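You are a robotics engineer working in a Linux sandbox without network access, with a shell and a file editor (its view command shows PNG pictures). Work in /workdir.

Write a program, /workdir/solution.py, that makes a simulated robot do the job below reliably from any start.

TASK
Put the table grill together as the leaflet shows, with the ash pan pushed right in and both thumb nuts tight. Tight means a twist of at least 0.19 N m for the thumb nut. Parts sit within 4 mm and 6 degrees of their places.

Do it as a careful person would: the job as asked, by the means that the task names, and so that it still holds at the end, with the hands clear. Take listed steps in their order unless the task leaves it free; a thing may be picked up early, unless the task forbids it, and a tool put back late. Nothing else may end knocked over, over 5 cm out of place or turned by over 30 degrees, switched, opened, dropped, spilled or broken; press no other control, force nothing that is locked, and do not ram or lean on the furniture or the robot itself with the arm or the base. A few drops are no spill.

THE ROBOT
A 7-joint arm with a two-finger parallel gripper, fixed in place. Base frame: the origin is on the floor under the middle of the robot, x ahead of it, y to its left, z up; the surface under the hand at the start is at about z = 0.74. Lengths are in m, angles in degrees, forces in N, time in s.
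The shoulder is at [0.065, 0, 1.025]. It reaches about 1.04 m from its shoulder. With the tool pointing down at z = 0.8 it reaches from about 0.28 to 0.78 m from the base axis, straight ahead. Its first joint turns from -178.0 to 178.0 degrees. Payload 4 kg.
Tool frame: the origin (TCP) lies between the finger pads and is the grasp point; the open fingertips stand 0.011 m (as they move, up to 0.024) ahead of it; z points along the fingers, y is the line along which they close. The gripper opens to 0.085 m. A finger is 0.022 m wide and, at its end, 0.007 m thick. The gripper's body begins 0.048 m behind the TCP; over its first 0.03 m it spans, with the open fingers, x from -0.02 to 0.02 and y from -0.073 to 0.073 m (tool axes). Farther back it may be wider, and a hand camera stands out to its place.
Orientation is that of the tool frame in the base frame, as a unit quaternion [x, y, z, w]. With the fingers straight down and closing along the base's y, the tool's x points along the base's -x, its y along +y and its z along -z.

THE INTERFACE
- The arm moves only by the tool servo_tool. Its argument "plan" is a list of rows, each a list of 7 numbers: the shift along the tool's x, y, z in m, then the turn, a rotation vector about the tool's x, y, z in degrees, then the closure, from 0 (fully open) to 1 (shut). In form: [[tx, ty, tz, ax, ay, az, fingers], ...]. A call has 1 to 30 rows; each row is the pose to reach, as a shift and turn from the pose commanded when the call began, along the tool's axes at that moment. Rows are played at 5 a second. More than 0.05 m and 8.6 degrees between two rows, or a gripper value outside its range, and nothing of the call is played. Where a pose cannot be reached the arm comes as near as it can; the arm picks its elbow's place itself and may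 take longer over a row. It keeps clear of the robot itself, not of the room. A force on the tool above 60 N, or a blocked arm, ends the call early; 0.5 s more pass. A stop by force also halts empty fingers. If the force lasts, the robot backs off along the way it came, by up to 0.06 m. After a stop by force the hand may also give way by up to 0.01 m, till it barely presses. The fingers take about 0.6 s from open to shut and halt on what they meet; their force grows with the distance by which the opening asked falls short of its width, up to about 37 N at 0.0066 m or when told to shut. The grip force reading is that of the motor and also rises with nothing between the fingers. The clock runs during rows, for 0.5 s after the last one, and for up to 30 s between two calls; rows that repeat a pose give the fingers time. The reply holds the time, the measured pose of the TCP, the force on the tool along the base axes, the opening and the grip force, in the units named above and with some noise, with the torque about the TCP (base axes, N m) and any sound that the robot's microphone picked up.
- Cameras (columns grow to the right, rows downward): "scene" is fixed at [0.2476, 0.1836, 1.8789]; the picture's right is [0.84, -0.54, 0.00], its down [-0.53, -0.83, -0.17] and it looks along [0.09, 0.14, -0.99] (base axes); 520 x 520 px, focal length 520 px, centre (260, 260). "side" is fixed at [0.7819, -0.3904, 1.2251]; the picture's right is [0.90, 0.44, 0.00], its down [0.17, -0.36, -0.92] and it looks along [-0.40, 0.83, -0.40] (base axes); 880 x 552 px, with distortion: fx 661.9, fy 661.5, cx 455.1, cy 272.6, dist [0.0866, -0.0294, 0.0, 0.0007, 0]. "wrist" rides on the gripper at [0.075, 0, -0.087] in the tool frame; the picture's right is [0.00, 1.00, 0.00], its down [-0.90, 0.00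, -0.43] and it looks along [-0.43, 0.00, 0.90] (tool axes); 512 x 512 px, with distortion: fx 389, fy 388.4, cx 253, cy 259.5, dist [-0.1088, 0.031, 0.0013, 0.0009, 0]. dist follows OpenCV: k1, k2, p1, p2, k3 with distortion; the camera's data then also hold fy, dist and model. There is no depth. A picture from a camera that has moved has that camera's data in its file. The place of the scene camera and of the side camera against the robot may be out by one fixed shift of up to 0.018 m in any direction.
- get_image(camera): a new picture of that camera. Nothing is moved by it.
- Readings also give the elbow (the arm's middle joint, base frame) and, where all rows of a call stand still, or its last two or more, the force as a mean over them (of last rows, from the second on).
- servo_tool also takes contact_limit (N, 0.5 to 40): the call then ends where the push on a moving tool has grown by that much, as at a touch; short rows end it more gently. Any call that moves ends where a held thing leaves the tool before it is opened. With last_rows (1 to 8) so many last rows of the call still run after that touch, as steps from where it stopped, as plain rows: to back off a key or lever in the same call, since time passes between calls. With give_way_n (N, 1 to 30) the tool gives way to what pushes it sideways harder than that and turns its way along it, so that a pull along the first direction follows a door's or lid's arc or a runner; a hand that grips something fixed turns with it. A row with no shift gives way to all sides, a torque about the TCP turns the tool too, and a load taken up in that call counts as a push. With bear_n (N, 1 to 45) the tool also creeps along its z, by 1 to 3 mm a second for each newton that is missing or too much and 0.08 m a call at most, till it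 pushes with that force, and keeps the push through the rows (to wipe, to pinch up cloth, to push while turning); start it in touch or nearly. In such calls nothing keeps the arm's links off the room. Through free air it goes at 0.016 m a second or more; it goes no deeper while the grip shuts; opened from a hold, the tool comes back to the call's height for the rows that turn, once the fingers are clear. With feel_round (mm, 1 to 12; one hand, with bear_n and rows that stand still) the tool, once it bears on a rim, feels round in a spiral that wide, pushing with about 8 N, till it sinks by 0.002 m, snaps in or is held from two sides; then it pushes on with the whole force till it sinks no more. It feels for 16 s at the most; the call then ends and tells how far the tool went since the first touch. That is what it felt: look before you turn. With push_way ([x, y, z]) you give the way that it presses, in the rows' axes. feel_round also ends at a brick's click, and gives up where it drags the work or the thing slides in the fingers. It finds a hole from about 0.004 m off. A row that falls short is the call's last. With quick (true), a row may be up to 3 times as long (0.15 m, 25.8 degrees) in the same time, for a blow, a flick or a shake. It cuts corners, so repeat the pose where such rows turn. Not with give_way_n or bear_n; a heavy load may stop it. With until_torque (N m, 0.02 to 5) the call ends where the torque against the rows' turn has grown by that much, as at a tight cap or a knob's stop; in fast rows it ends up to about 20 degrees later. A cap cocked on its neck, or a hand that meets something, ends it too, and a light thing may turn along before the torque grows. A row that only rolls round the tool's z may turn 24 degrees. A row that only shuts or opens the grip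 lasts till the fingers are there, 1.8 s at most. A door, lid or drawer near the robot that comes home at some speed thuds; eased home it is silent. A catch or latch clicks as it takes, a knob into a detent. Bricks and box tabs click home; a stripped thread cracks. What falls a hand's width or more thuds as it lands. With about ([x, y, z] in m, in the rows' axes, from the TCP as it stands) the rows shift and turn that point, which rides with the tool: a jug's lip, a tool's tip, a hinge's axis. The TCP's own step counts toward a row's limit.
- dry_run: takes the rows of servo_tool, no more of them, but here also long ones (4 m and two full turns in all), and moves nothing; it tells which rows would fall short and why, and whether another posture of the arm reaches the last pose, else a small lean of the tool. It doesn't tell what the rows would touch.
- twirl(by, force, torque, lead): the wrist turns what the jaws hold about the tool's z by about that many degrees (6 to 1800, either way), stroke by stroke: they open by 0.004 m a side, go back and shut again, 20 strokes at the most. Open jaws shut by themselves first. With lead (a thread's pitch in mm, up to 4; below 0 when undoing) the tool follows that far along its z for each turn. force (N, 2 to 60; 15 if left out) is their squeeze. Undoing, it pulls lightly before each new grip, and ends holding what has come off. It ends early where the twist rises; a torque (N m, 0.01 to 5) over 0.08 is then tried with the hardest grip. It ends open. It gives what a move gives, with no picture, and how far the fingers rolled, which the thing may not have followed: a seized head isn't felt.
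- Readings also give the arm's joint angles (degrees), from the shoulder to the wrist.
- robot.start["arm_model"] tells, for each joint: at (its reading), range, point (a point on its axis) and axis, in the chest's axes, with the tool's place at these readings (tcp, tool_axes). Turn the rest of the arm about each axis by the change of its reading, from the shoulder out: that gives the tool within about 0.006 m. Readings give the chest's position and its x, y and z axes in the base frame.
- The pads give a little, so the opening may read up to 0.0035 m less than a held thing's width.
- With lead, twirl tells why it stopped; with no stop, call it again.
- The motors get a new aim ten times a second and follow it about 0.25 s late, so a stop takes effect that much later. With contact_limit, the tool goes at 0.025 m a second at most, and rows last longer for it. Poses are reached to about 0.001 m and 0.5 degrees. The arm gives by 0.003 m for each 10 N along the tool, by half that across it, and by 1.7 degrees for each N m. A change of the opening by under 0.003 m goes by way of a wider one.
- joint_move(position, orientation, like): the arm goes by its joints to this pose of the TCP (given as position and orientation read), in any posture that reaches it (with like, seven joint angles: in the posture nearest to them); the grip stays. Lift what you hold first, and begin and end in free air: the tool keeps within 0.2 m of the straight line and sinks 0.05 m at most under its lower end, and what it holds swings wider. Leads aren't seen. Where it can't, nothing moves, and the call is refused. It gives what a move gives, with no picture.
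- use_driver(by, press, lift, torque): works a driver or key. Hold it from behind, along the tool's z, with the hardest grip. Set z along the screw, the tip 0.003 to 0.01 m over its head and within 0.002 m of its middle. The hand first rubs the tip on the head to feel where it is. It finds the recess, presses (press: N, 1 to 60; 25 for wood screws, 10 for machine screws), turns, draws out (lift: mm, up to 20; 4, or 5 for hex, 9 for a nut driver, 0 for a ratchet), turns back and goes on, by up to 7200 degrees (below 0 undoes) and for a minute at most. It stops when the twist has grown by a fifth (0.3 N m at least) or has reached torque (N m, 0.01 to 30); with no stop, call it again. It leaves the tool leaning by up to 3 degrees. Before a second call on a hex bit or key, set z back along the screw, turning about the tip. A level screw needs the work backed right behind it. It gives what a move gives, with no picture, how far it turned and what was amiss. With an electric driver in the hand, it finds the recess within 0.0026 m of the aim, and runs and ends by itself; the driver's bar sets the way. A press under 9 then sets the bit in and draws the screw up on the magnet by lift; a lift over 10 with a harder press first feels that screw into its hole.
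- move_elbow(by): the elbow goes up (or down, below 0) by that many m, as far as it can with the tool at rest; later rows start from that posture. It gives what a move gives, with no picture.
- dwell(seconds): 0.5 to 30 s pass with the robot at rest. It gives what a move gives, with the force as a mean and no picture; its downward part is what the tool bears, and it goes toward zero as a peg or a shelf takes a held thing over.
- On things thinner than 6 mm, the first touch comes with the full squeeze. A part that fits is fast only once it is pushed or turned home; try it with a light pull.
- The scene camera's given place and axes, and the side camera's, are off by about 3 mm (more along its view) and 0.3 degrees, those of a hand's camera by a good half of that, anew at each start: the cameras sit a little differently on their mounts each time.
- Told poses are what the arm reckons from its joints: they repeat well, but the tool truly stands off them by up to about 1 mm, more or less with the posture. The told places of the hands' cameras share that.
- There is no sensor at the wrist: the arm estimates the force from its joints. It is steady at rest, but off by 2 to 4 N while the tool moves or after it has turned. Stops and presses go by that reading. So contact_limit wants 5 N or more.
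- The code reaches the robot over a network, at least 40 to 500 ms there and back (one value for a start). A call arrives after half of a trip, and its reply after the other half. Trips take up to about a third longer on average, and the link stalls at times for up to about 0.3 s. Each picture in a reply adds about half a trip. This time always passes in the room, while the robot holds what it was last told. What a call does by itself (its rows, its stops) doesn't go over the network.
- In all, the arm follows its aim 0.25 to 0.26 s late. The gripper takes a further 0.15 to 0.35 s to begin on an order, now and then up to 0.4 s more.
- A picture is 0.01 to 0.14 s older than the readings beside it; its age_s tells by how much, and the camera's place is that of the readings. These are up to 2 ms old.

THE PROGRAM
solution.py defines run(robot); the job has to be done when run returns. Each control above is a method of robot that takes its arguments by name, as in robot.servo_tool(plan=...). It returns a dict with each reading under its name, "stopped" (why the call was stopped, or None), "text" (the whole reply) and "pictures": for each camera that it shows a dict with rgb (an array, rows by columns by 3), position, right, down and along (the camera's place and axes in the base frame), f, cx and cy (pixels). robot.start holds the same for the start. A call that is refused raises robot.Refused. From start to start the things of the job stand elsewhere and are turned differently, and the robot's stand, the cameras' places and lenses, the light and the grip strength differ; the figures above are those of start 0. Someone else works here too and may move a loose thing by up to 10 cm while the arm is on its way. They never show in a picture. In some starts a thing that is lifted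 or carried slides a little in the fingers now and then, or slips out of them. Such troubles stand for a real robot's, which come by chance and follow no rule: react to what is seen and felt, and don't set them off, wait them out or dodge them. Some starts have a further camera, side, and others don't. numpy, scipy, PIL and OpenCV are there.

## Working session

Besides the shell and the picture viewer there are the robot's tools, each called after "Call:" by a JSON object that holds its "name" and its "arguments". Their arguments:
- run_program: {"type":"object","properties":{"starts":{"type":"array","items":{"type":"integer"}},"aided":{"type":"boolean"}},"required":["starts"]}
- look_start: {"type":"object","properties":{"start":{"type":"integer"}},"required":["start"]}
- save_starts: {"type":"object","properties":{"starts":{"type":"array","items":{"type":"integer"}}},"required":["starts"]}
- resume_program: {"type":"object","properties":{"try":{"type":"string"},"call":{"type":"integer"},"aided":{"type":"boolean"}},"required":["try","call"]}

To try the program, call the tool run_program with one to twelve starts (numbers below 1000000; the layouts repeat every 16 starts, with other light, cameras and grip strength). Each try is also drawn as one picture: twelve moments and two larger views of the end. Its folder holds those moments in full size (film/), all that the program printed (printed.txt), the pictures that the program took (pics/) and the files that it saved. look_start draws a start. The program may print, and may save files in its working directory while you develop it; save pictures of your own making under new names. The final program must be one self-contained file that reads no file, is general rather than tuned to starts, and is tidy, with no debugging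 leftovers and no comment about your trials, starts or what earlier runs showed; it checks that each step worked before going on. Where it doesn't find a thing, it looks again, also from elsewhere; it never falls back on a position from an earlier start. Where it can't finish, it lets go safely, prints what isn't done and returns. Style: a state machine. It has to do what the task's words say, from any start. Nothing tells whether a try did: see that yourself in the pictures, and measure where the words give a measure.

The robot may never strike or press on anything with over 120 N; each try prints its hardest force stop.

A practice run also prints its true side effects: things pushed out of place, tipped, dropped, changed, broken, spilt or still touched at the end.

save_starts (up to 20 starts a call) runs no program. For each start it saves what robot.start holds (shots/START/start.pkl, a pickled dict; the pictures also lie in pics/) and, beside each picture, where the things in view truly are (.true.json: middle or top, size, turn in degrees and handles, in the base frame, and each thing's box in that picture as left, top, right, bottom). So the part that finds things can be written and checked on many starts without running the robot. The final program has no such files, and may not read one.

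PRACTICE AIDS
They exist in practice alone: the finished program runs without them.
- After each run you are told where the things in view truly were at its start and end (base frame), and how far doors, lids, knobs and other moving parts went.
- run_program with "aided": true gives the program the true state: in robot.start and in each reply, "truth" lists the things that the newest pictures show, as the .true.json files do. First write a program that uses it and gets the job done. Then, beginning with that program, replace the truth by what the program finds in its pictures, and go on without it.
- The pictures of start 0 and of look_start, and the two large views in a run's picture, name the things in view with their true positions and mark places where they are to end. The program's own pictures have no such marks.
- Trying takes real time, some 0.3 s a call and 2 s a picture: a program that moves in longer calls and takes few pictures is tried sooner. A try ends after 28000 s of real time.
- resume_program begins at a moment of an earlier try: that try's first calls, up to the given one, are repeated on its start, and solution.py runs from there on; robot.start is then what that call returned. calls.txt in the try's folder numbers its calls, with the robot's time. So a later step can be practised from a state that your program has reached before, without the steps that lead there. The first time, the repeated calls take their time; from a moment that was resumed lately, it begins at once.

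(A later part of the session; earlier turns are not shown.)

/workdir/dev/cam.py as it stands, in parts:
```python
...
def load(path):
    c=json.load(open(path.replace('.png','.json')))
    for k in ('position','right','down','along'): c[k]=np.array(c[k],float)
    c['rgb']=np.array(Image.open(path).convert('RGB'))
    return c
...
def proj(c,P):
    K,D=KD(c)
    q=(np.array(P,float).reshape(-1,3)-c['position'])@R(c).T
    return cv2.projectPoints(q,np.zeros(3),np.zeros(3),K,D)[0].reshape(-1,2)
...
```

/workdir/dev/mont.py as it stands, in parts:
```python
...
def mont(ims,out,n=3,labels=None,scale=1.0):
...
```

```bash
cd /workdir; cat dev/x_survey.py; cat dev/pfit.py; cat dev/cam.py; cat dev/mont.py; cat dev/fitparts.py
```

```text
import pickle
def run(robot):
    A=Arm(robot); log=[]; truth={}
    def pic(cam='wrist'):
        r=robot.get_image(camera=cam); p=dict(r['pictures'][cam]); p.update(tool=A.pose,width=A.width,cam=cam,truth=r.get('truth')); log.append(p); return p
    def view(az): return shift(*(SHOULDER+0.54*heading(az))[:2],1.15)@pointing_down(az+90)
    def table(p):
        im=p['rgb'][20:300,60:450].astype(float)+1
        return float(((im[...,0]/im[...,2]<1.6)&(im.sum(2)>250)).mean())
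    a0=bearing(A.pose[:3,3])+10
    for sgn in (1,-1):
        az=a0 if sgn>0 else a0-21
        while -80<az<140:
            A.follow([swing(A.pose,view(az),A.roll,1)])
            p=pic(); t=table(p)
            if t<0.4 and (sgn<0 or len(log)>0): break
            az+=21*sgn
    pic('scene')
    pickle.dump(log,open('log.pkl','wb'))
"""Offline parametric edge fit (model dimensions + pose + hand-eye)."""
import sys,pickle; sys.path.insert(0,'/workdir/dev')
import numpy as np, cv2
from scipy.spatial.transform import Rotation as Rot
from scipy.ndimage import map_coordinates
from mont import *
def camera(p,he):
    Rt=p['R']; Rc=np.array([p['right'],p['down'],p['along']]).T
    u,_,vt=np.linalg.svd(Rc); Rc=u@vt
    return p['position']+Rt@he[:3]*1e-3, Rot.from_rotvec(Rt@np.radians(he[3:6])).as_matrix()@Rc
def project(p,he,P):
    c,Rc=camera(p,he); q=(P-c)@Rc; x=q[:,0]/q[:,2]; y=q[:,1]/q[:,2]
    k1,k2,p1,p2,k3=p['dist']; r=x*x+y*y; d=1+k1*r+k2*r*r
    return np.c_[p['f']*(x*d+2*p1*x*y+p2*(r+2*x*x))+p['cx']+he[6], p['fy']*(y*d+p1*(r+2*y*y)+2*p2*x*y)+p['cy']+he[7]]
def inside(B,C,P):
    m=((P[:,None,:]>B[None,:,0::2])&(P[:,None,:]<B[None,:,1::2])).all(2).any(1)
    for cx,cy,r,z0,z1 in C:
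        if r>0: m|=(np.hypot(P[:,0]-cx,P[:,1]-cy)<r)&(P[:,2]>z0)&(P[:,2]<z1)
    return m
def hits(B,C,P,D,t0,t1):
    with np.errstate(all='ignore'):
        a=(B[None,:,0::2]-P[:,None])/D[:,None]; b=(B[None,:,1::2]-P[:,None])/D[:,None]
        m=(np.maximum(np.minimum(a,b).max(2),t0)<np.minimum(np.maximum(a,b).min(2),t1)).any(1)
        for cx,cy,r,z0,z1 in C:
            if r<0: continue
            o=P[:,:2]-[cx,cy]; A=(D[:,:2]**2).sum(1); Bq=(o*D[:,:2]).sum(1); disc=Bq*Bq-A*((o*o).sum(1)-(r-.15)**2)
            s=np.sqrt(disc); ta,tb=(z0+.1-P[:,2])/D[:,2],(z1-.1-P[:,2])/D[:,2]
            m|=np.maximum(np.maximum((-Bq-s)/A,np.minimum(ta,tb)),t0)<np.minimum(np.minimum((-Bq+s)/A,np.maximum(ta,tb)),t1)
    return m
def norm(B):
    B=np.array(B,float).reshape(-1,3,2); return np.sort(B,2).reshape(-1,6)
def spec(B,C,step):
    S=[]
    for i,b in enumerate(B):
        for ax in range(3):
            L=b[2*ax+1]-b[2*ax]; n=max(1,int(L/step))
            if L<2.5: continue
            o=[k for k in range(3) if k!=ax]
            for s in (0,1):
                for t in (0,1):
                    for k in range(n):
                        w=np.zeros(3); w[ax]=(k+.5)/n; w[o[0]]=s; w[o[1]]=t; S.append((i,ax,*w))
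    S=np.array(S).reshape(-1,5)
    P,T=pts(B,[],S,None)
    occ=[]
    e1=np.roll(T,1,1);e2=np.roll(T,2,1)
    for s,t in ((1,1),(1,-1),(-1,-1),(-1,1)): occ.append(inside(B,[],P+.1*(s*e1+t*e2)))
    n=np.sum(occ,0); return S[(n==1)|(n==3)]
def pts(B,C,S,eye):
    i=S[:,0].astype(int); P=B[i][:,0::2]*(1-S[:,2:])+B[i][:,1::2]*S[:,2:]; T=np.eye(3)[S[:,1].astype(int)]
    P=[P];T=[T]
    for cx,cy,r,z0,z1 in C:
        a=np.arange(24)*np.pi/12; R=abs(r)
        for z in (z0,z1) if r>0 else (z1,):
            P.append(np.c_[cx+R*np.cos(a),cy+R*np.sin(a),a*0+z]); T.append(np.c_[-np.sin(a),np.cos(a),a*0])
        if r>0:
            d=eye[:2]-[cx,cy]; a0=np.arctan2(d[1],d[0]); da=np.arccos(min(1,R/np.hypot(*d))); z=np.linspace(z0,z1,8)[1:-1]
            for a in (a0-da,a0+da): P.append(np.c_[z*0+cx+R*np.cos(a),z*0+cy+R*np.sin(a),z]); T.append(np.tile([0,0,1.],(6,1)))
    return np.vstack(P),np.vstack(T)
FING=np.zeros((512,512),np.uint8)
cv2.fillPoly(FING,[np.array(q) for q in ([(84,308),(118,308),(126,355),(100,440),(130,512),(0,512),(0,385),(50,330)],[(386,308),(420,308),(455,330),(512,390),(512,512),(370,512),(405,440),(378,355)])],1)
def pose(v):
    return np.array([v['X'],v['Y'],740+v.get('Z',0)])*1e-3,Rot.from_euler('z',v['yaw'],degrees=True).as_matrix()
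HE=['hx','hy','hz','rx','ry','rz','du','dv']
def solve(model,v,free,views,ranges=(5,4,3,2,2,1.5),step=4,minstr=1.5,viewsig=0.0,prior=3.0,verbose=True):
    v=dict(v)
    for k in HE: v.setdefault(k,0.)
    def geo(v):
        B,C=model(v); return norm(B),C
    def uv(v,S,p,dT=0):
        B,C=geo(v); t,R=pose(v); he=np.array([v[k] for k in HE])
        eye=(camera(p,he)[0]-t)@R*1e3; P,T=pts(B,C,S,eye)
        return project(p,he,(P+dT*T)*1e-3@R.T+t),P,eye,T
    G=[cv2.GaussianBlur(np.log(p['rgb'].astype(np.float32)+25)*60,(0,0),0.7) for p in views]
    v0=dict(v)
    for rg in ranges:
        B,C=geo(v); S=spec(B,C,step); rows=[];res=[];wt=[];dbg=[]
        for p,g in zip(views,G):
            U,P,eye,T=uv(v,S,p); N=uv(v,S,p,.5)[0]-U; ln=np.linalg.norm(N,axis=1); N=np.c_[-N[:,1],N[:,0]]/ln[:,None]
            D=eye-P; D/=np.linalg.norm(D,axis=1)[:,None]
            ok=~hits(B+[.05,-.05]*3,C,P,D,.3,1e4)&(U>4).all(1)&(U<507).all(1)&(ln>.15)
            ok[ok]=FING[U[ok,1].astype(int),U[ok,0].astype(int)]==0
            s=np.arange(-rg-1,rg+1.01,.5); Tn=np.c_[N[:,1],-N[:,0]]
            prof=0
            for o in (-1.5,0,1.5):
                Q=U[ok,None]+s[None,:,None]*N[ok,None]+o*Tn[ok,None]
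                prof=prof+np.stack([map_coordinates(g[:,:,c],[Q[...,1],Q[...,0]],order=1) for c in range(3)],-1)/3
            gr=np.sqrt(((prof[:,2:]-prof[:,:-2])**2).mean(2)); s=s[1:-1]
            pk=np.zeros_like(gr); pk[:,1:-1]=gr[:,1:-1]*((gr[:,1:-1]>=gr[:,2:])&(gr[:,1:-1]>=gr[:,:-2]))
            j=(np.sqrt(pk)*np.exp(-.5*(s/(rg*.7))**2)).argmax(1).clip(1,len(s)-2); i=np.arange(len(j))
            a,b,c=gr[i,j-1],gr[i,j],gr[i,j+1]; d=s[j]+.25*(a-c)/np.minimum(a-2*b+c,-1e-6)
            w=np.clip(pk[i,j]/minstr-1,0,2)/2
            J=[]
            for k in free:
                u=dict(v); u[k]+=.02; J.append(((uv(u,S,p)[0]-U)*N).sum(1)[ok]/.02)
            rows.append(np.array(J).T.reshape(len(d),len(free)));res.append(np.clip(d,-9,9));wt.append(w);dbg.append((U[ok],N[ok],d,w))
        if not free: break
        J=np.vstack(rows);r=np.concatenate(res);w=np.concatenate(wt);dx=np.zeros(len(free)); off=np.array([v[k]-v0[k] for k in free])
        for _ in range(8):
            e=r-J@dx; W=w/(1+(e/max(.4,rg*.25))**2)**2
            H=J.T@(J*W[:,None])+np.eye(len(free))/prior**2; dx=np.linalg.solve(H,J.T@(W*r)-off/prior**2)
        for k,x in zip(free,dx): v[k]+=x
    if verbose and free:
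        sd=np.sqrt(np.diag(np.linalg.inv(H)))
        print('mad',np.median(abs(e[w>.5])).round(2),' '.join('%s=%.2f(%.2f)'%(k,v[k],s) for k,s in zip(free,sd)))
    return v,dbg
def overlay(p,d,s=3,g=0.5,pad=15):
    U,N,e,w=d; x0,y0=np.clip(U.min(0)-pad,0,511).astype(int); x1,y1=np.clip(U.max(0)+pad,0,511).astype(int)
    if s>20: s=s/max(x1-x0,y1-y0)
    im=cv2.resize(gam(p['rgb'][y0:y1,x0:x1],g),None,fx=s,fy=s,interpolation=cv2.INTER_CUBIC)
    for u,ee,ww in zip(U,e,w):
        q=((u-[x0,y0]+.5)*s-.5)*16; cv2.circle(im,(int(q[0]),int(q[1])),16,(0,255,0) if abs(ee)<.8 and ww>0 else (255,0,0),-1,cv2.LINE_AA,4)
    return im
import numpy as np, cv2, json
from PIL import Image
def load(path):
    c=json.load(open(path.replace('.png','.json')))
    for k in ('position','right','down','along'): c[k]=np.array(c[k],float)
    c['rgb']=np.array(Image.open(path).convert('RGB'))
    return c
def KD(c):
    return np.array([[c['f'],0,c['cx']],[0,c.get('fy',c['f']),c['cy']],[0,0,1.]]),np.array(c.get('dist',[0]*5),float)
def R(c): return np.array([c['right'],c['down'],c['along']])
def ray(c,uv):
    K,D=KD(c)
    n=cv2.undistortPointsIter(np.array(uv,float).reshape(-1,1,2),K,D,None,None,(3,40,1e-9)).reshape(-1,2)
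    d=np.c_[n,np.ones(len(n))]@R(c)
    return d/np.linalg.norm(d,axis=1,keepdims=True)
def proj(c,P):
    K,D=KD(c)
    q=(np.array(P,float).reshape(-1,3)-c['position'])@R(c).T
    return cv2.projectPoints(q,np.zeros(3),np.zeros(3),K,D)[0].reshape(-1,2)
def onz(c,uv,z):
    d=ray(c,uv); return c['position']+d*((z-c['position'][2])/d[:,2:3])
def tri(obs):
    A=np.zeros((3,3));b=np.zeros(3)
    for c,uv in obs:
        d=ray(c,uv)[0];M=np.eye(3)-np.outer(d,d);A+=M;b+=M@c['position']
    return np.linalg.solve(A,b)
import numpy as np, cv2
def gam(im,g=0.6):
    return (255*(im/255.)**g).astype(np.uint8)
def mont(ims,out,n=3,labels=None,scale=1.0):
    ims=[cv2.resize(i,None,fx=scale,fy=scale,interpolation=cv2.INTER_CUBIC) if scale!=1 else i.copy() for i in ims]
    h=max(i.shape[0] for i in ims);w=max(i.shape[1] for i in ims)
    W=np.zeros((h*((len(ims)+n-1)//n),w*n,3),np.uint8)
    for k,i in enumerate(ims):
        if i.ndim==2: i=np.dstack([i]*3)
        i=np.ascontiguousarray(i)
        if labels is not None: cv2.putText(i,str(labels[k]),(4,16),0,0.55,(255,0,0),2)
        W[h*(k//n):h*(k//n)+i.shape[0],w*(k%n):w*(k%n)+i.shape[1]]=i
    cv2.imwrite(out,W[:,:,::-1])
from pfit import *
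L=pickle.load(open('/workdir/dev/log0.pkl','rb'))
vb=pickle.load(open('vbox2.pkl','rb')); he={k:vb[k] for k in HE}
def G(v): return type('o',(),v)
def pan(v):
    g=G(v); return [(-g.a,g.a,g.y0,g.y1,0,g.t),(-g.a,-g.a+g.w,g.y0,g.y1,0,g.h),(g.a-g.w,g.a,g.y0,g.y1,0,g.h),(-g.a,g.a,g.y1-g.w,g.y1,0,g.h),(-g.a,g.a,g.y0,g.y0+g.w,0,g.h),
       (-74,74,g.f0,g.y0,0,g.fh),(-g.k,g.k,g.k0,g.f0,g.kz0,g.kz1)],[]
def handle(v):
    g=G(v); return [(-43,g.x0,-g.w,g.w,0,g.t),(g.x0,43,-g.W,g.W,0,g.t),(g.x1,g.x2,-g.W2,g.W2,g.t,g.h)],[(g.h1,0,-g.r1,0,g.t),(g.h2,0,-g.r2,0,g.t)]
def nut(v):
    g=G(v); return [(0,.1,0,.1,5,5.1)],[(0,0,g.r,g.z0,g.z1),(0,0,g.rc,0,g.z0),(0,0,-g.rh,0,g.z1)]
def brick(v):
    g=G(v); return [(-g.a,g.a,-g.b,g.b,0,g.h)],[]
def grate(v):
    g=G(v); return [(-g.a,g.a,s*g.bi,s*g.b,0,g.h) for s in (1,-1)]+[(s*g.ai,s*g.a,-g.bi,g.bi,0,g.h) for s in (1,-1)]+[(k*g.p-g.w,k*g.p+g.w,-g.bi,g.bi,0,g.h) for k in range(-3,4)]+[(-g.t,g.t,-g.tw,g.tw,g.h,g.th)],[]
def grid(v):
    g=G(v); return [(-g.a,g.a,s*g.bi,s*g.b,0,g.h) for s in (1,-1)]+[(k*g.p-g.w,k*g.p+g.w,-g.bi,g.bi,g.z0,g.h) for k in np.arange(-6.5,7)]+[(-g.tw,g.tw,s*g.t0,s*g.t1,g.h,g.th) for s in(1,-1)],[]
def shield(v):
    g=G(v); return [(-g.a,g.a,g.b-g.t,g.b,0,g.h)]+[(s*(g.a-g.t),s*g.a,-g.b,g.b,0,g.h) for s in(1,-1)],[]
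P=dict(pan=(pan,dict(X=621,Y=260,yaw=125,a=64,y0=-44,y1=70,t=2,w=3,h=20,f0=-47,fh=28,k=13,k0=-70,kz0=6,kz1=24),range(15,22)),
 handle=(handle,dict(X=526,Y=104,yaw=-79,x0=21,w=15,t=4,W=35,W2=35,x1=21,x2=43,h=24,h1=-35,h2=-13,r1=3.5,r2=3.5),range(24,34)),
 nut=(nut,dict(X=442,Y=250,yaw=0,r=13.5,z0=6,z1=16,rc=8,rh=3),range(34,39)),
 brick=(brick,dict(X=420,Y=148,yaw=-72,a=7,b=53,h=46),range(39,44)),
 grate=(grate,dict(X=156,Y=596,yaw=-46,a=74,b=53,ai=66,bi=44,h=8,p=18,w=4.5,t=4,tw=20,th=26),range(44,51)),
 grid=(grid,dict(X=210,Y=745,yaw=-36,a=93,b=53,bi=48,h=5,z0=1,p=13.8,w=2,tw=20,t0=40,t1=44,th=28),(51,53,54)),
 shield=(shield,dict(X=738,Y=431,yaw=121,a=105,b=17.5,t=1.5,h=95),(22,23)))
if __name__=='__main__':
  ims=[]
  for n in sys.argv[1:]:
    m,v,I=P[n]; V=[L[i] for i in I]; dims=[k for k in v if k not in('X','Y','yaw')]; v={**v,**he}; print(n)
    v,d=solve(m,v,['X','Y','yaw'],V,(4,3,2),step=3)
    v,d=solve(m,v,['X','Y','yaw']+dims,V,(5,4,3,3,2,2,1.5),step=2.5)
    ims+=[overlay(V[i],d[i],600,.7) for i in np.linspace(0,len(V)-1,3).round().astype(int)]
  mont(ims,'/tmp/m0.png',3)
```

```bash
cd /workdir; python3 - <<'E'
import pickle,sys
sys.path.insert(0,'dev')
from mont import *
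L=pickle.load(open('runs/006_start19/log.pkl','rb'))
print(len(L)); print(L[1].keys()); 
import json
print(json.dumps(L[2]['truth'])[:1500])
mont([p['rgb'] for p in L],'/tmp/m0.png',4,labels=list(range(len(L))),scale=0.8)
s=pickle.load(open('shots/3/start.pkl','rb'))
print(s.keys()); print(s['pictures'].keys()); print({k:v for k,v in s['pictures']['wrist'].items() if k!='rgb'})
E
```

```text
10
dict_keys(['position', 'right', 'down', 'along', 'f', 'cx', 'cy', 'fy', 'dist', 'model', 'age_s', 'rgb', 'tool', 'width', 'cam', 'truth'])
[{"name": "grill fire box", "centre": [0.393, 0.388, 0.801], "size": [0.336, 0.129, 0.123], "yaw": -46.0, "tilt": 0, "foot_top_z": [0.74, 0.863]}, {"name": "ash pan", "centre": [0.597, 0.153, 0.754], "size": [0.148, 0.14, 0.028], "yaw": -11.0, "tilt": 0, "foot_top_z": [0.74, 0.768]}, {"name": "coal grate", "centre": [0.107, 0.591, 0.753], "size": [0.148, 0.106, 0.026], "yaw": -35.0, "tilt": 0, "foot_top_z": [0.74, 0.766]}, {"name": "cooking grid", "centre": [0.193, 0.741, 0.754], "size": [0.186, 0.106, 0.028], "yaw": 142.0, "tilt": 0, "foot_top_z": [0.74, 0.768]}, {"name": "wind shield", "centre": [0.754, 0.389, 0.787], "size": [0.21, 0.035, 0.095], "yaw": 137.0, "tilt": 0, "foot_top_z": [0.74, 0.835]}, {"name": "fire brick", "centre": [-0.04, 0.649, 0.763], "size": [0.014, 0.106, 0.046], "yaw": 112.0, "tilt": 0, "foot_top_z": [0.74, 0.786]}, {"name": "grill handle", "centre": [0.023, 0.48, 0.752], "size": [0.086, 0.07, 0.024], "yaw": 22.0, "tilt": 0, "foot_top_z": [0.74, 0.764]}, {"name": "fire brick", "centre": [0.468, 0.093, 0.763], "size": [0.014, 0.106, 0.046], "yaw": -148.0, "tilt": 0, "foot_top_z": [0.74, 0.786]}, {"name": "grill handle", "centre": [0.252, 0.286, 0.752], "size": [0.086, 0.07, 0.024], "yaw": 35.0, "tilt": 0, "foot_top_z":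 [0.74, 0.764]}, {"name": "thumb nut", "centre": [0.144, 0.424, 0.748], "size": [0.027, 0.027, 0.016], "yaw": 147.0, "tilt": 0, "foot_top_z": [0.74, 0.756]}, {"name": "thumb nut", "centre": [0.339, 0.251, 0.748], "size": [0.027, 0.027, 
dict_keys(['stopped', 'text', 'time_s', 'position', 'orientation', 'wrist_force', 'wrist_torque', 'width', 'gripper_force', 'joint angles', 'elbow', 'chest position', 'chest axes', 'pictures', 'arm_model'])
dict_keys(['scene', 'wrist', 'side'])
{'position': array([0.2043, 0.3653, 1.1747]), 'right': array([-0.0011,  1.    ,  0.0011]), 'down': array([9.032e-01, 5.000e-04, 4.293e-01]), 'along': array([ 0.4293,  0.0015, -0.9032]), 'f': 389.0, 'cx': 253.0, 'cy': 259.5, 'fy': 388.4, 'dist': array([-0.1088,  0.031 ,  0.0013,  0.0009,  0.    ]), 'model': 'radial', 'age_s': 0.023}
```

View /tmp/m0.png

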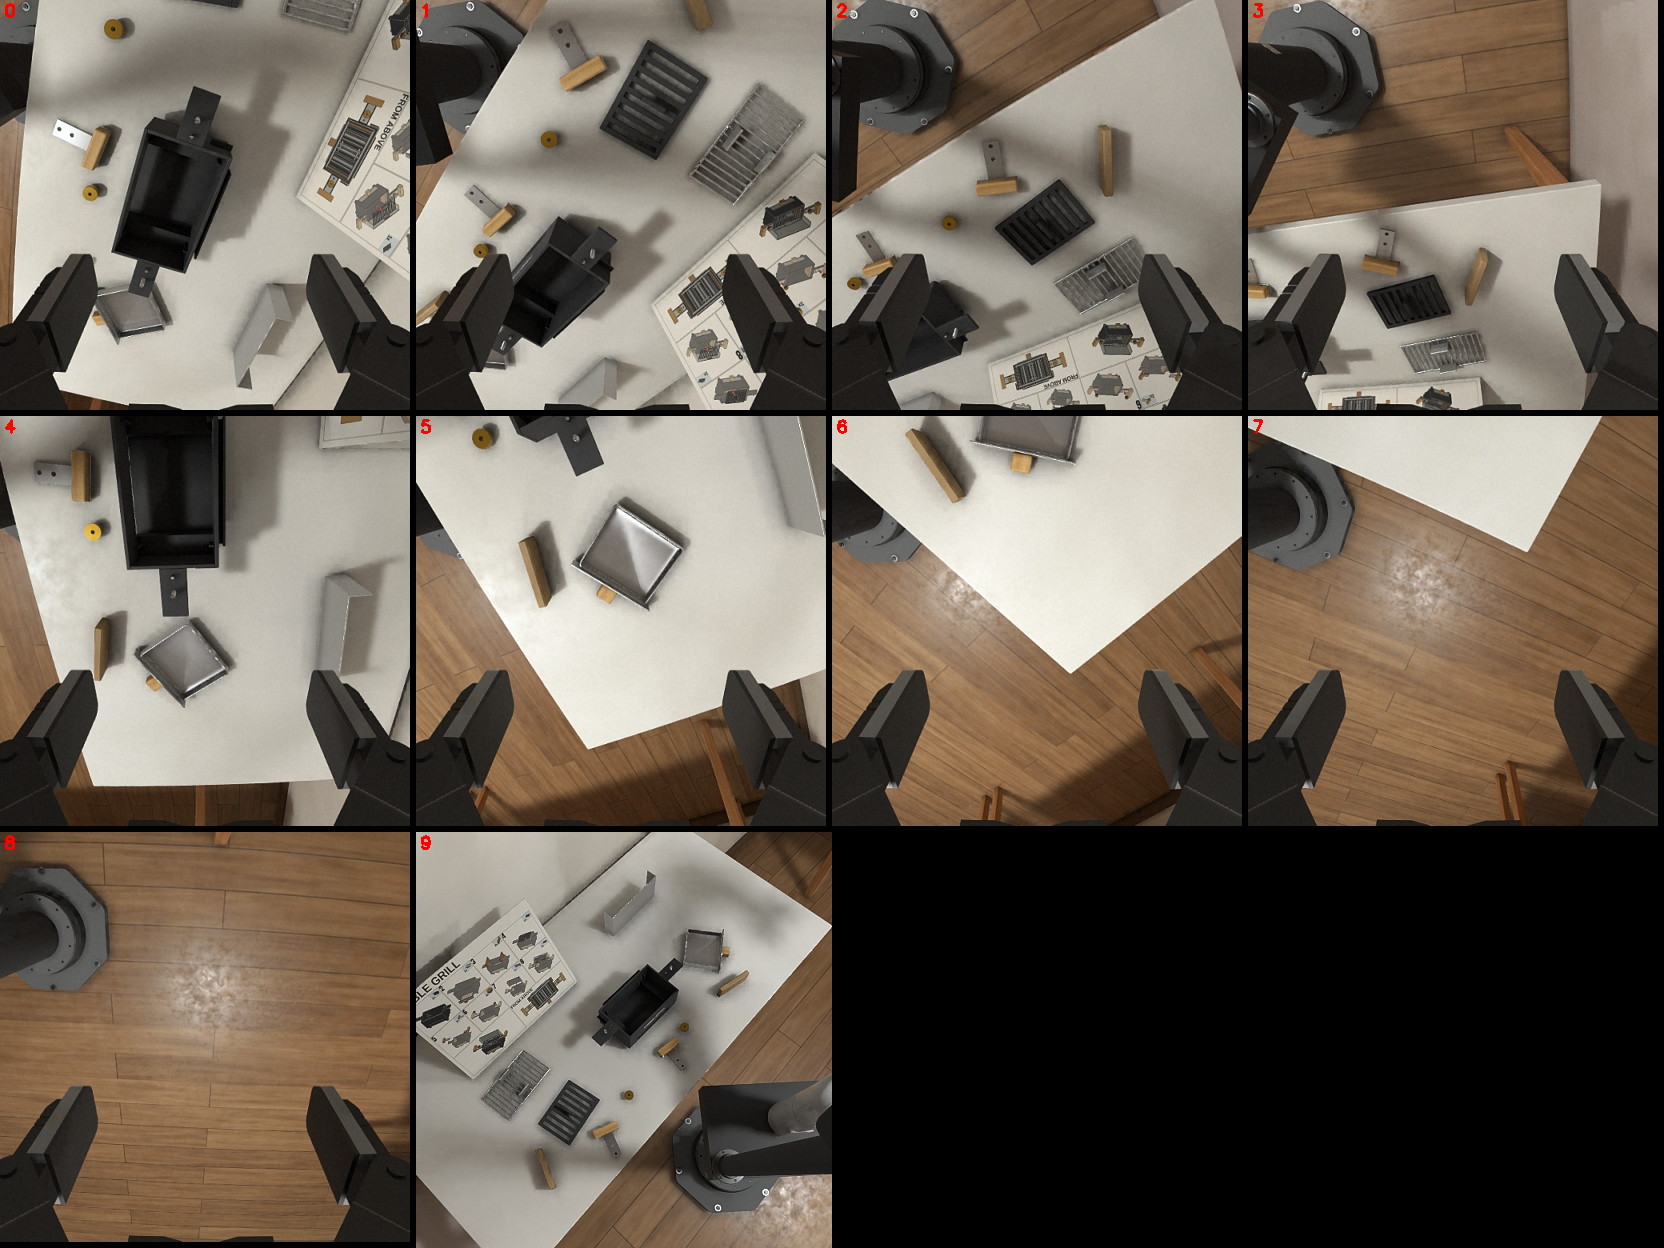

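```bash
cd /workdir; cat > dev/logs.py <<'E'
import pickle,glob
def survey(s):
    f=glob.glob('/workdir/runs/00[56]_start%d/log.pkl'%s)[0]
    return pickle.load(open(f,'rb'))
def truth(s):
    import json
    T={}
    for f in glob.glob('/workdir/shots/%d/pics/*.true.json'%(s%16)):
        j=json.load(open(f)); j=j if isinstance(j,list) else j.get('things',j)
        for t in j: T[(t['name'],tuple(t['centre']) if 'centre' in t else None)]=t
    return list(T.values())
E
python3 - <<'E'
import pickle,sys
sys.path.insert(0,'/workdir/dev')
from mont import *
from logs import *
mont([survey(s)[-1]['rgb'] for s in range(16,32)],'/tmp/m0.png',4,labels=list(range(16,32)),scale=0.9)
for t in truth(19): print(t)
E
```

```text
{'name': 'grill fire box', 'centre': [0.393, 0.388, 0.801], 'size': [0.336, 0.129, 0.123], 'yaw': -46.0, 'tilt': 0, 'foot_top_z': [0.74, 0.863], 'box': [245, 241, 361, 323]}
{'name': 'ash pan', 'centre': [0.597, 0.153, 0.754], 'size': [0.148, 0.14, 0.028], 'yaw': -11.0, 'tilt': 0, 'foot_top_z': [0.74, 0.768], 'box': [371, 311, 440, 372]}
{'name': 'coal grate', 'centre': [0.107, 0.591, 0.753], 'size': [0.148, 0.106, 0.026], 'yaw': -35.0, 'tilt': 0, 'foot_top_z': [0.74, 0.766], 'box': [130, 229, 192, 278]}
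{'name': 'cooking grid', 'centre': [0.193, 0.741, 0.754], 'size': [0.186, 0.106, 0.028], 'yaw': 142.0, 'tilt': 0, 'foot_top_z': [0.74, 0.768], 'box': [141, 172, 211, 220]}
{'name': 'wind shield', 'centre': [0.754, 0.389, 0.787], 'size': [0.21, 0.035, 0.095], 'yaw': 137.0, 'tilt': 0, 'foot_top_z': [0.74, 0.835], 'box': [376, 206, 470, 261]}
{'name': 'fire brick', 'centre': [-0.04, 0.649, 0.763], 'size': [0.014, 0.106, 0.046], 'yaw': 112.0, 'tilt': 0, 'foot_top_z': [0.74, 0.786], 'box': [81, 232, 122, 266]}
{'name': 'grill handle', 'centre': [0.023, 0.48, 0.752], 'size': [0.086, 0.07, 0.024], 'yaw': 22.0, 'tilt': 0, 'foot_top_z': [0.74, 0.764], 'box': [127, 279, 165, 316]}
{'name': 'fire brick', 'centre': [0.468, 0.093, 0.763], 'size': [0.014, 0.106, 0.046], 'yaw': -148.0, 'tilt': 0, 'foot_top_z': [0.74, 0.786], 'box': [346, 367, 390, 402]}
{'name': 'grill handle', 'centre': [0.252, 0.286, 0.752], 'size': [0.086, 0.07, 0.024], 'yaw': 35.0, 'tilt': 0, 'foot_top_z': [0.74, 0.764], 'box': [239, 319, 275, 359]}
{'name': 'thumb nut', 'centre': [0.144, 0.424, 0.748], 'size': [0.027, 0.027, 0.016], 'yaw': 147.0, 'tilt': 0, 'foot_top_z': [0.74, 0.756]}
{'name': 'thumb nut', 'centre': [0.339, 0.251, 0.748], 'size': [0.027, 0.027, 0.016], 'yaw': 105.0, 'tilt': 0, 'foot_top_z': [0.74, 0.756], 'box': [286, 336, 297, 347]}
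```

View /tmp/m0.png

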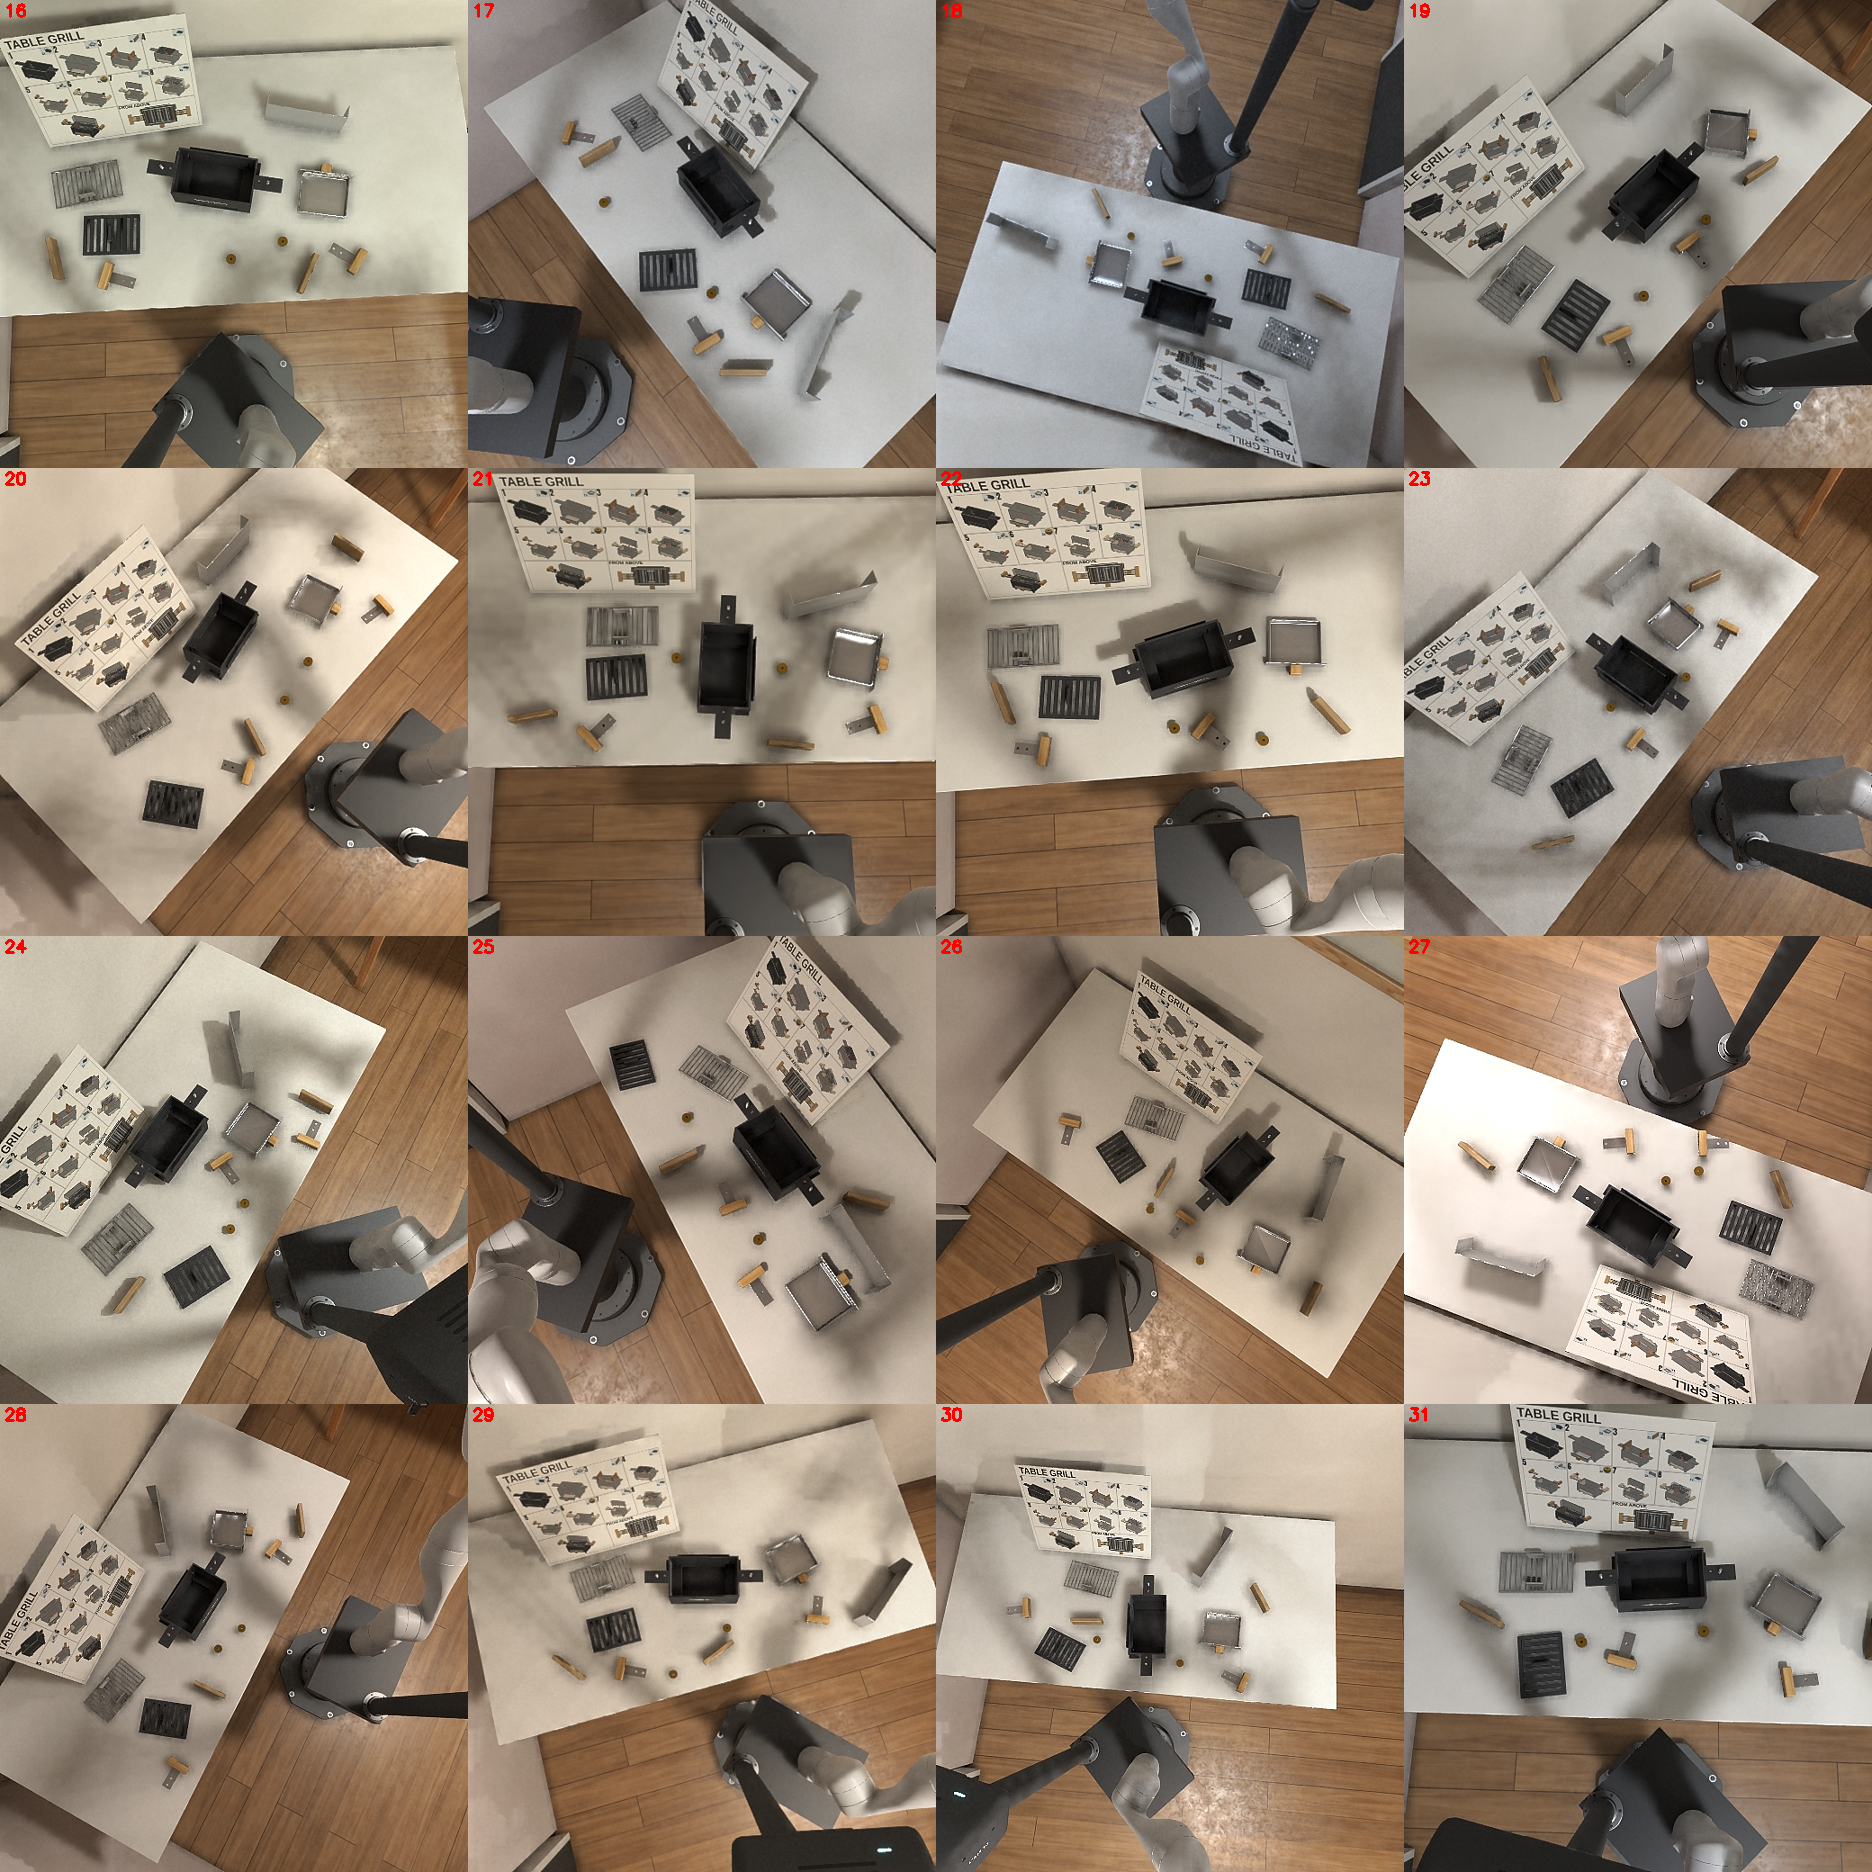

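```bash
cd /workdir; python3 - <<'E'
import pickle,sys
sys.path.insert(0,'/workdir/dev')
from mont import *
from cam import *
import numpy as np
L=pickle.load(open('dev/log0.pkl','rb'))
ims=[]
def rect(p,X,Y,yaw,z,hx,hy,s):
    u,v=np.meshgrid(np.arange(-hx,hx,1/s),np.arange(-hy,hy,1/s)); c,sn=np.cos(np.radians(yaw)),np.sin(np.radians(yaw))
    P=np.c_[(X+c*u+sn*v).ravel(),(Y+sn*u-c*v).ravel(),u.ravel()*0+740+z]*1e-3
    U=proj(p,P).reshape(*u.shape,2).astype(np.float32)
    return cv2.remap(p['rgb'],U[...,0],U[...,1],cv2.INTER_CUBIC)
for i in (51,52,53,54):
    im=rect(L[i],210,745,-36,4,110,70,4)
    for x in range(-100,101,10): cv2.line(im,(int((x+110)*4),0),(int((x+110)*4),12 if x%50 else 25),(255,0,0),1)
    for y in range(-60,61,10): cv2.line(im,(0,int((y+70)*4)),(12 if y%50 else 25,int((y+70)*4)),(255,0,0),1)
    ims.append(im)
mont(ims,'/tmp/m0.png',2)
E
```

```text
(no output)
```

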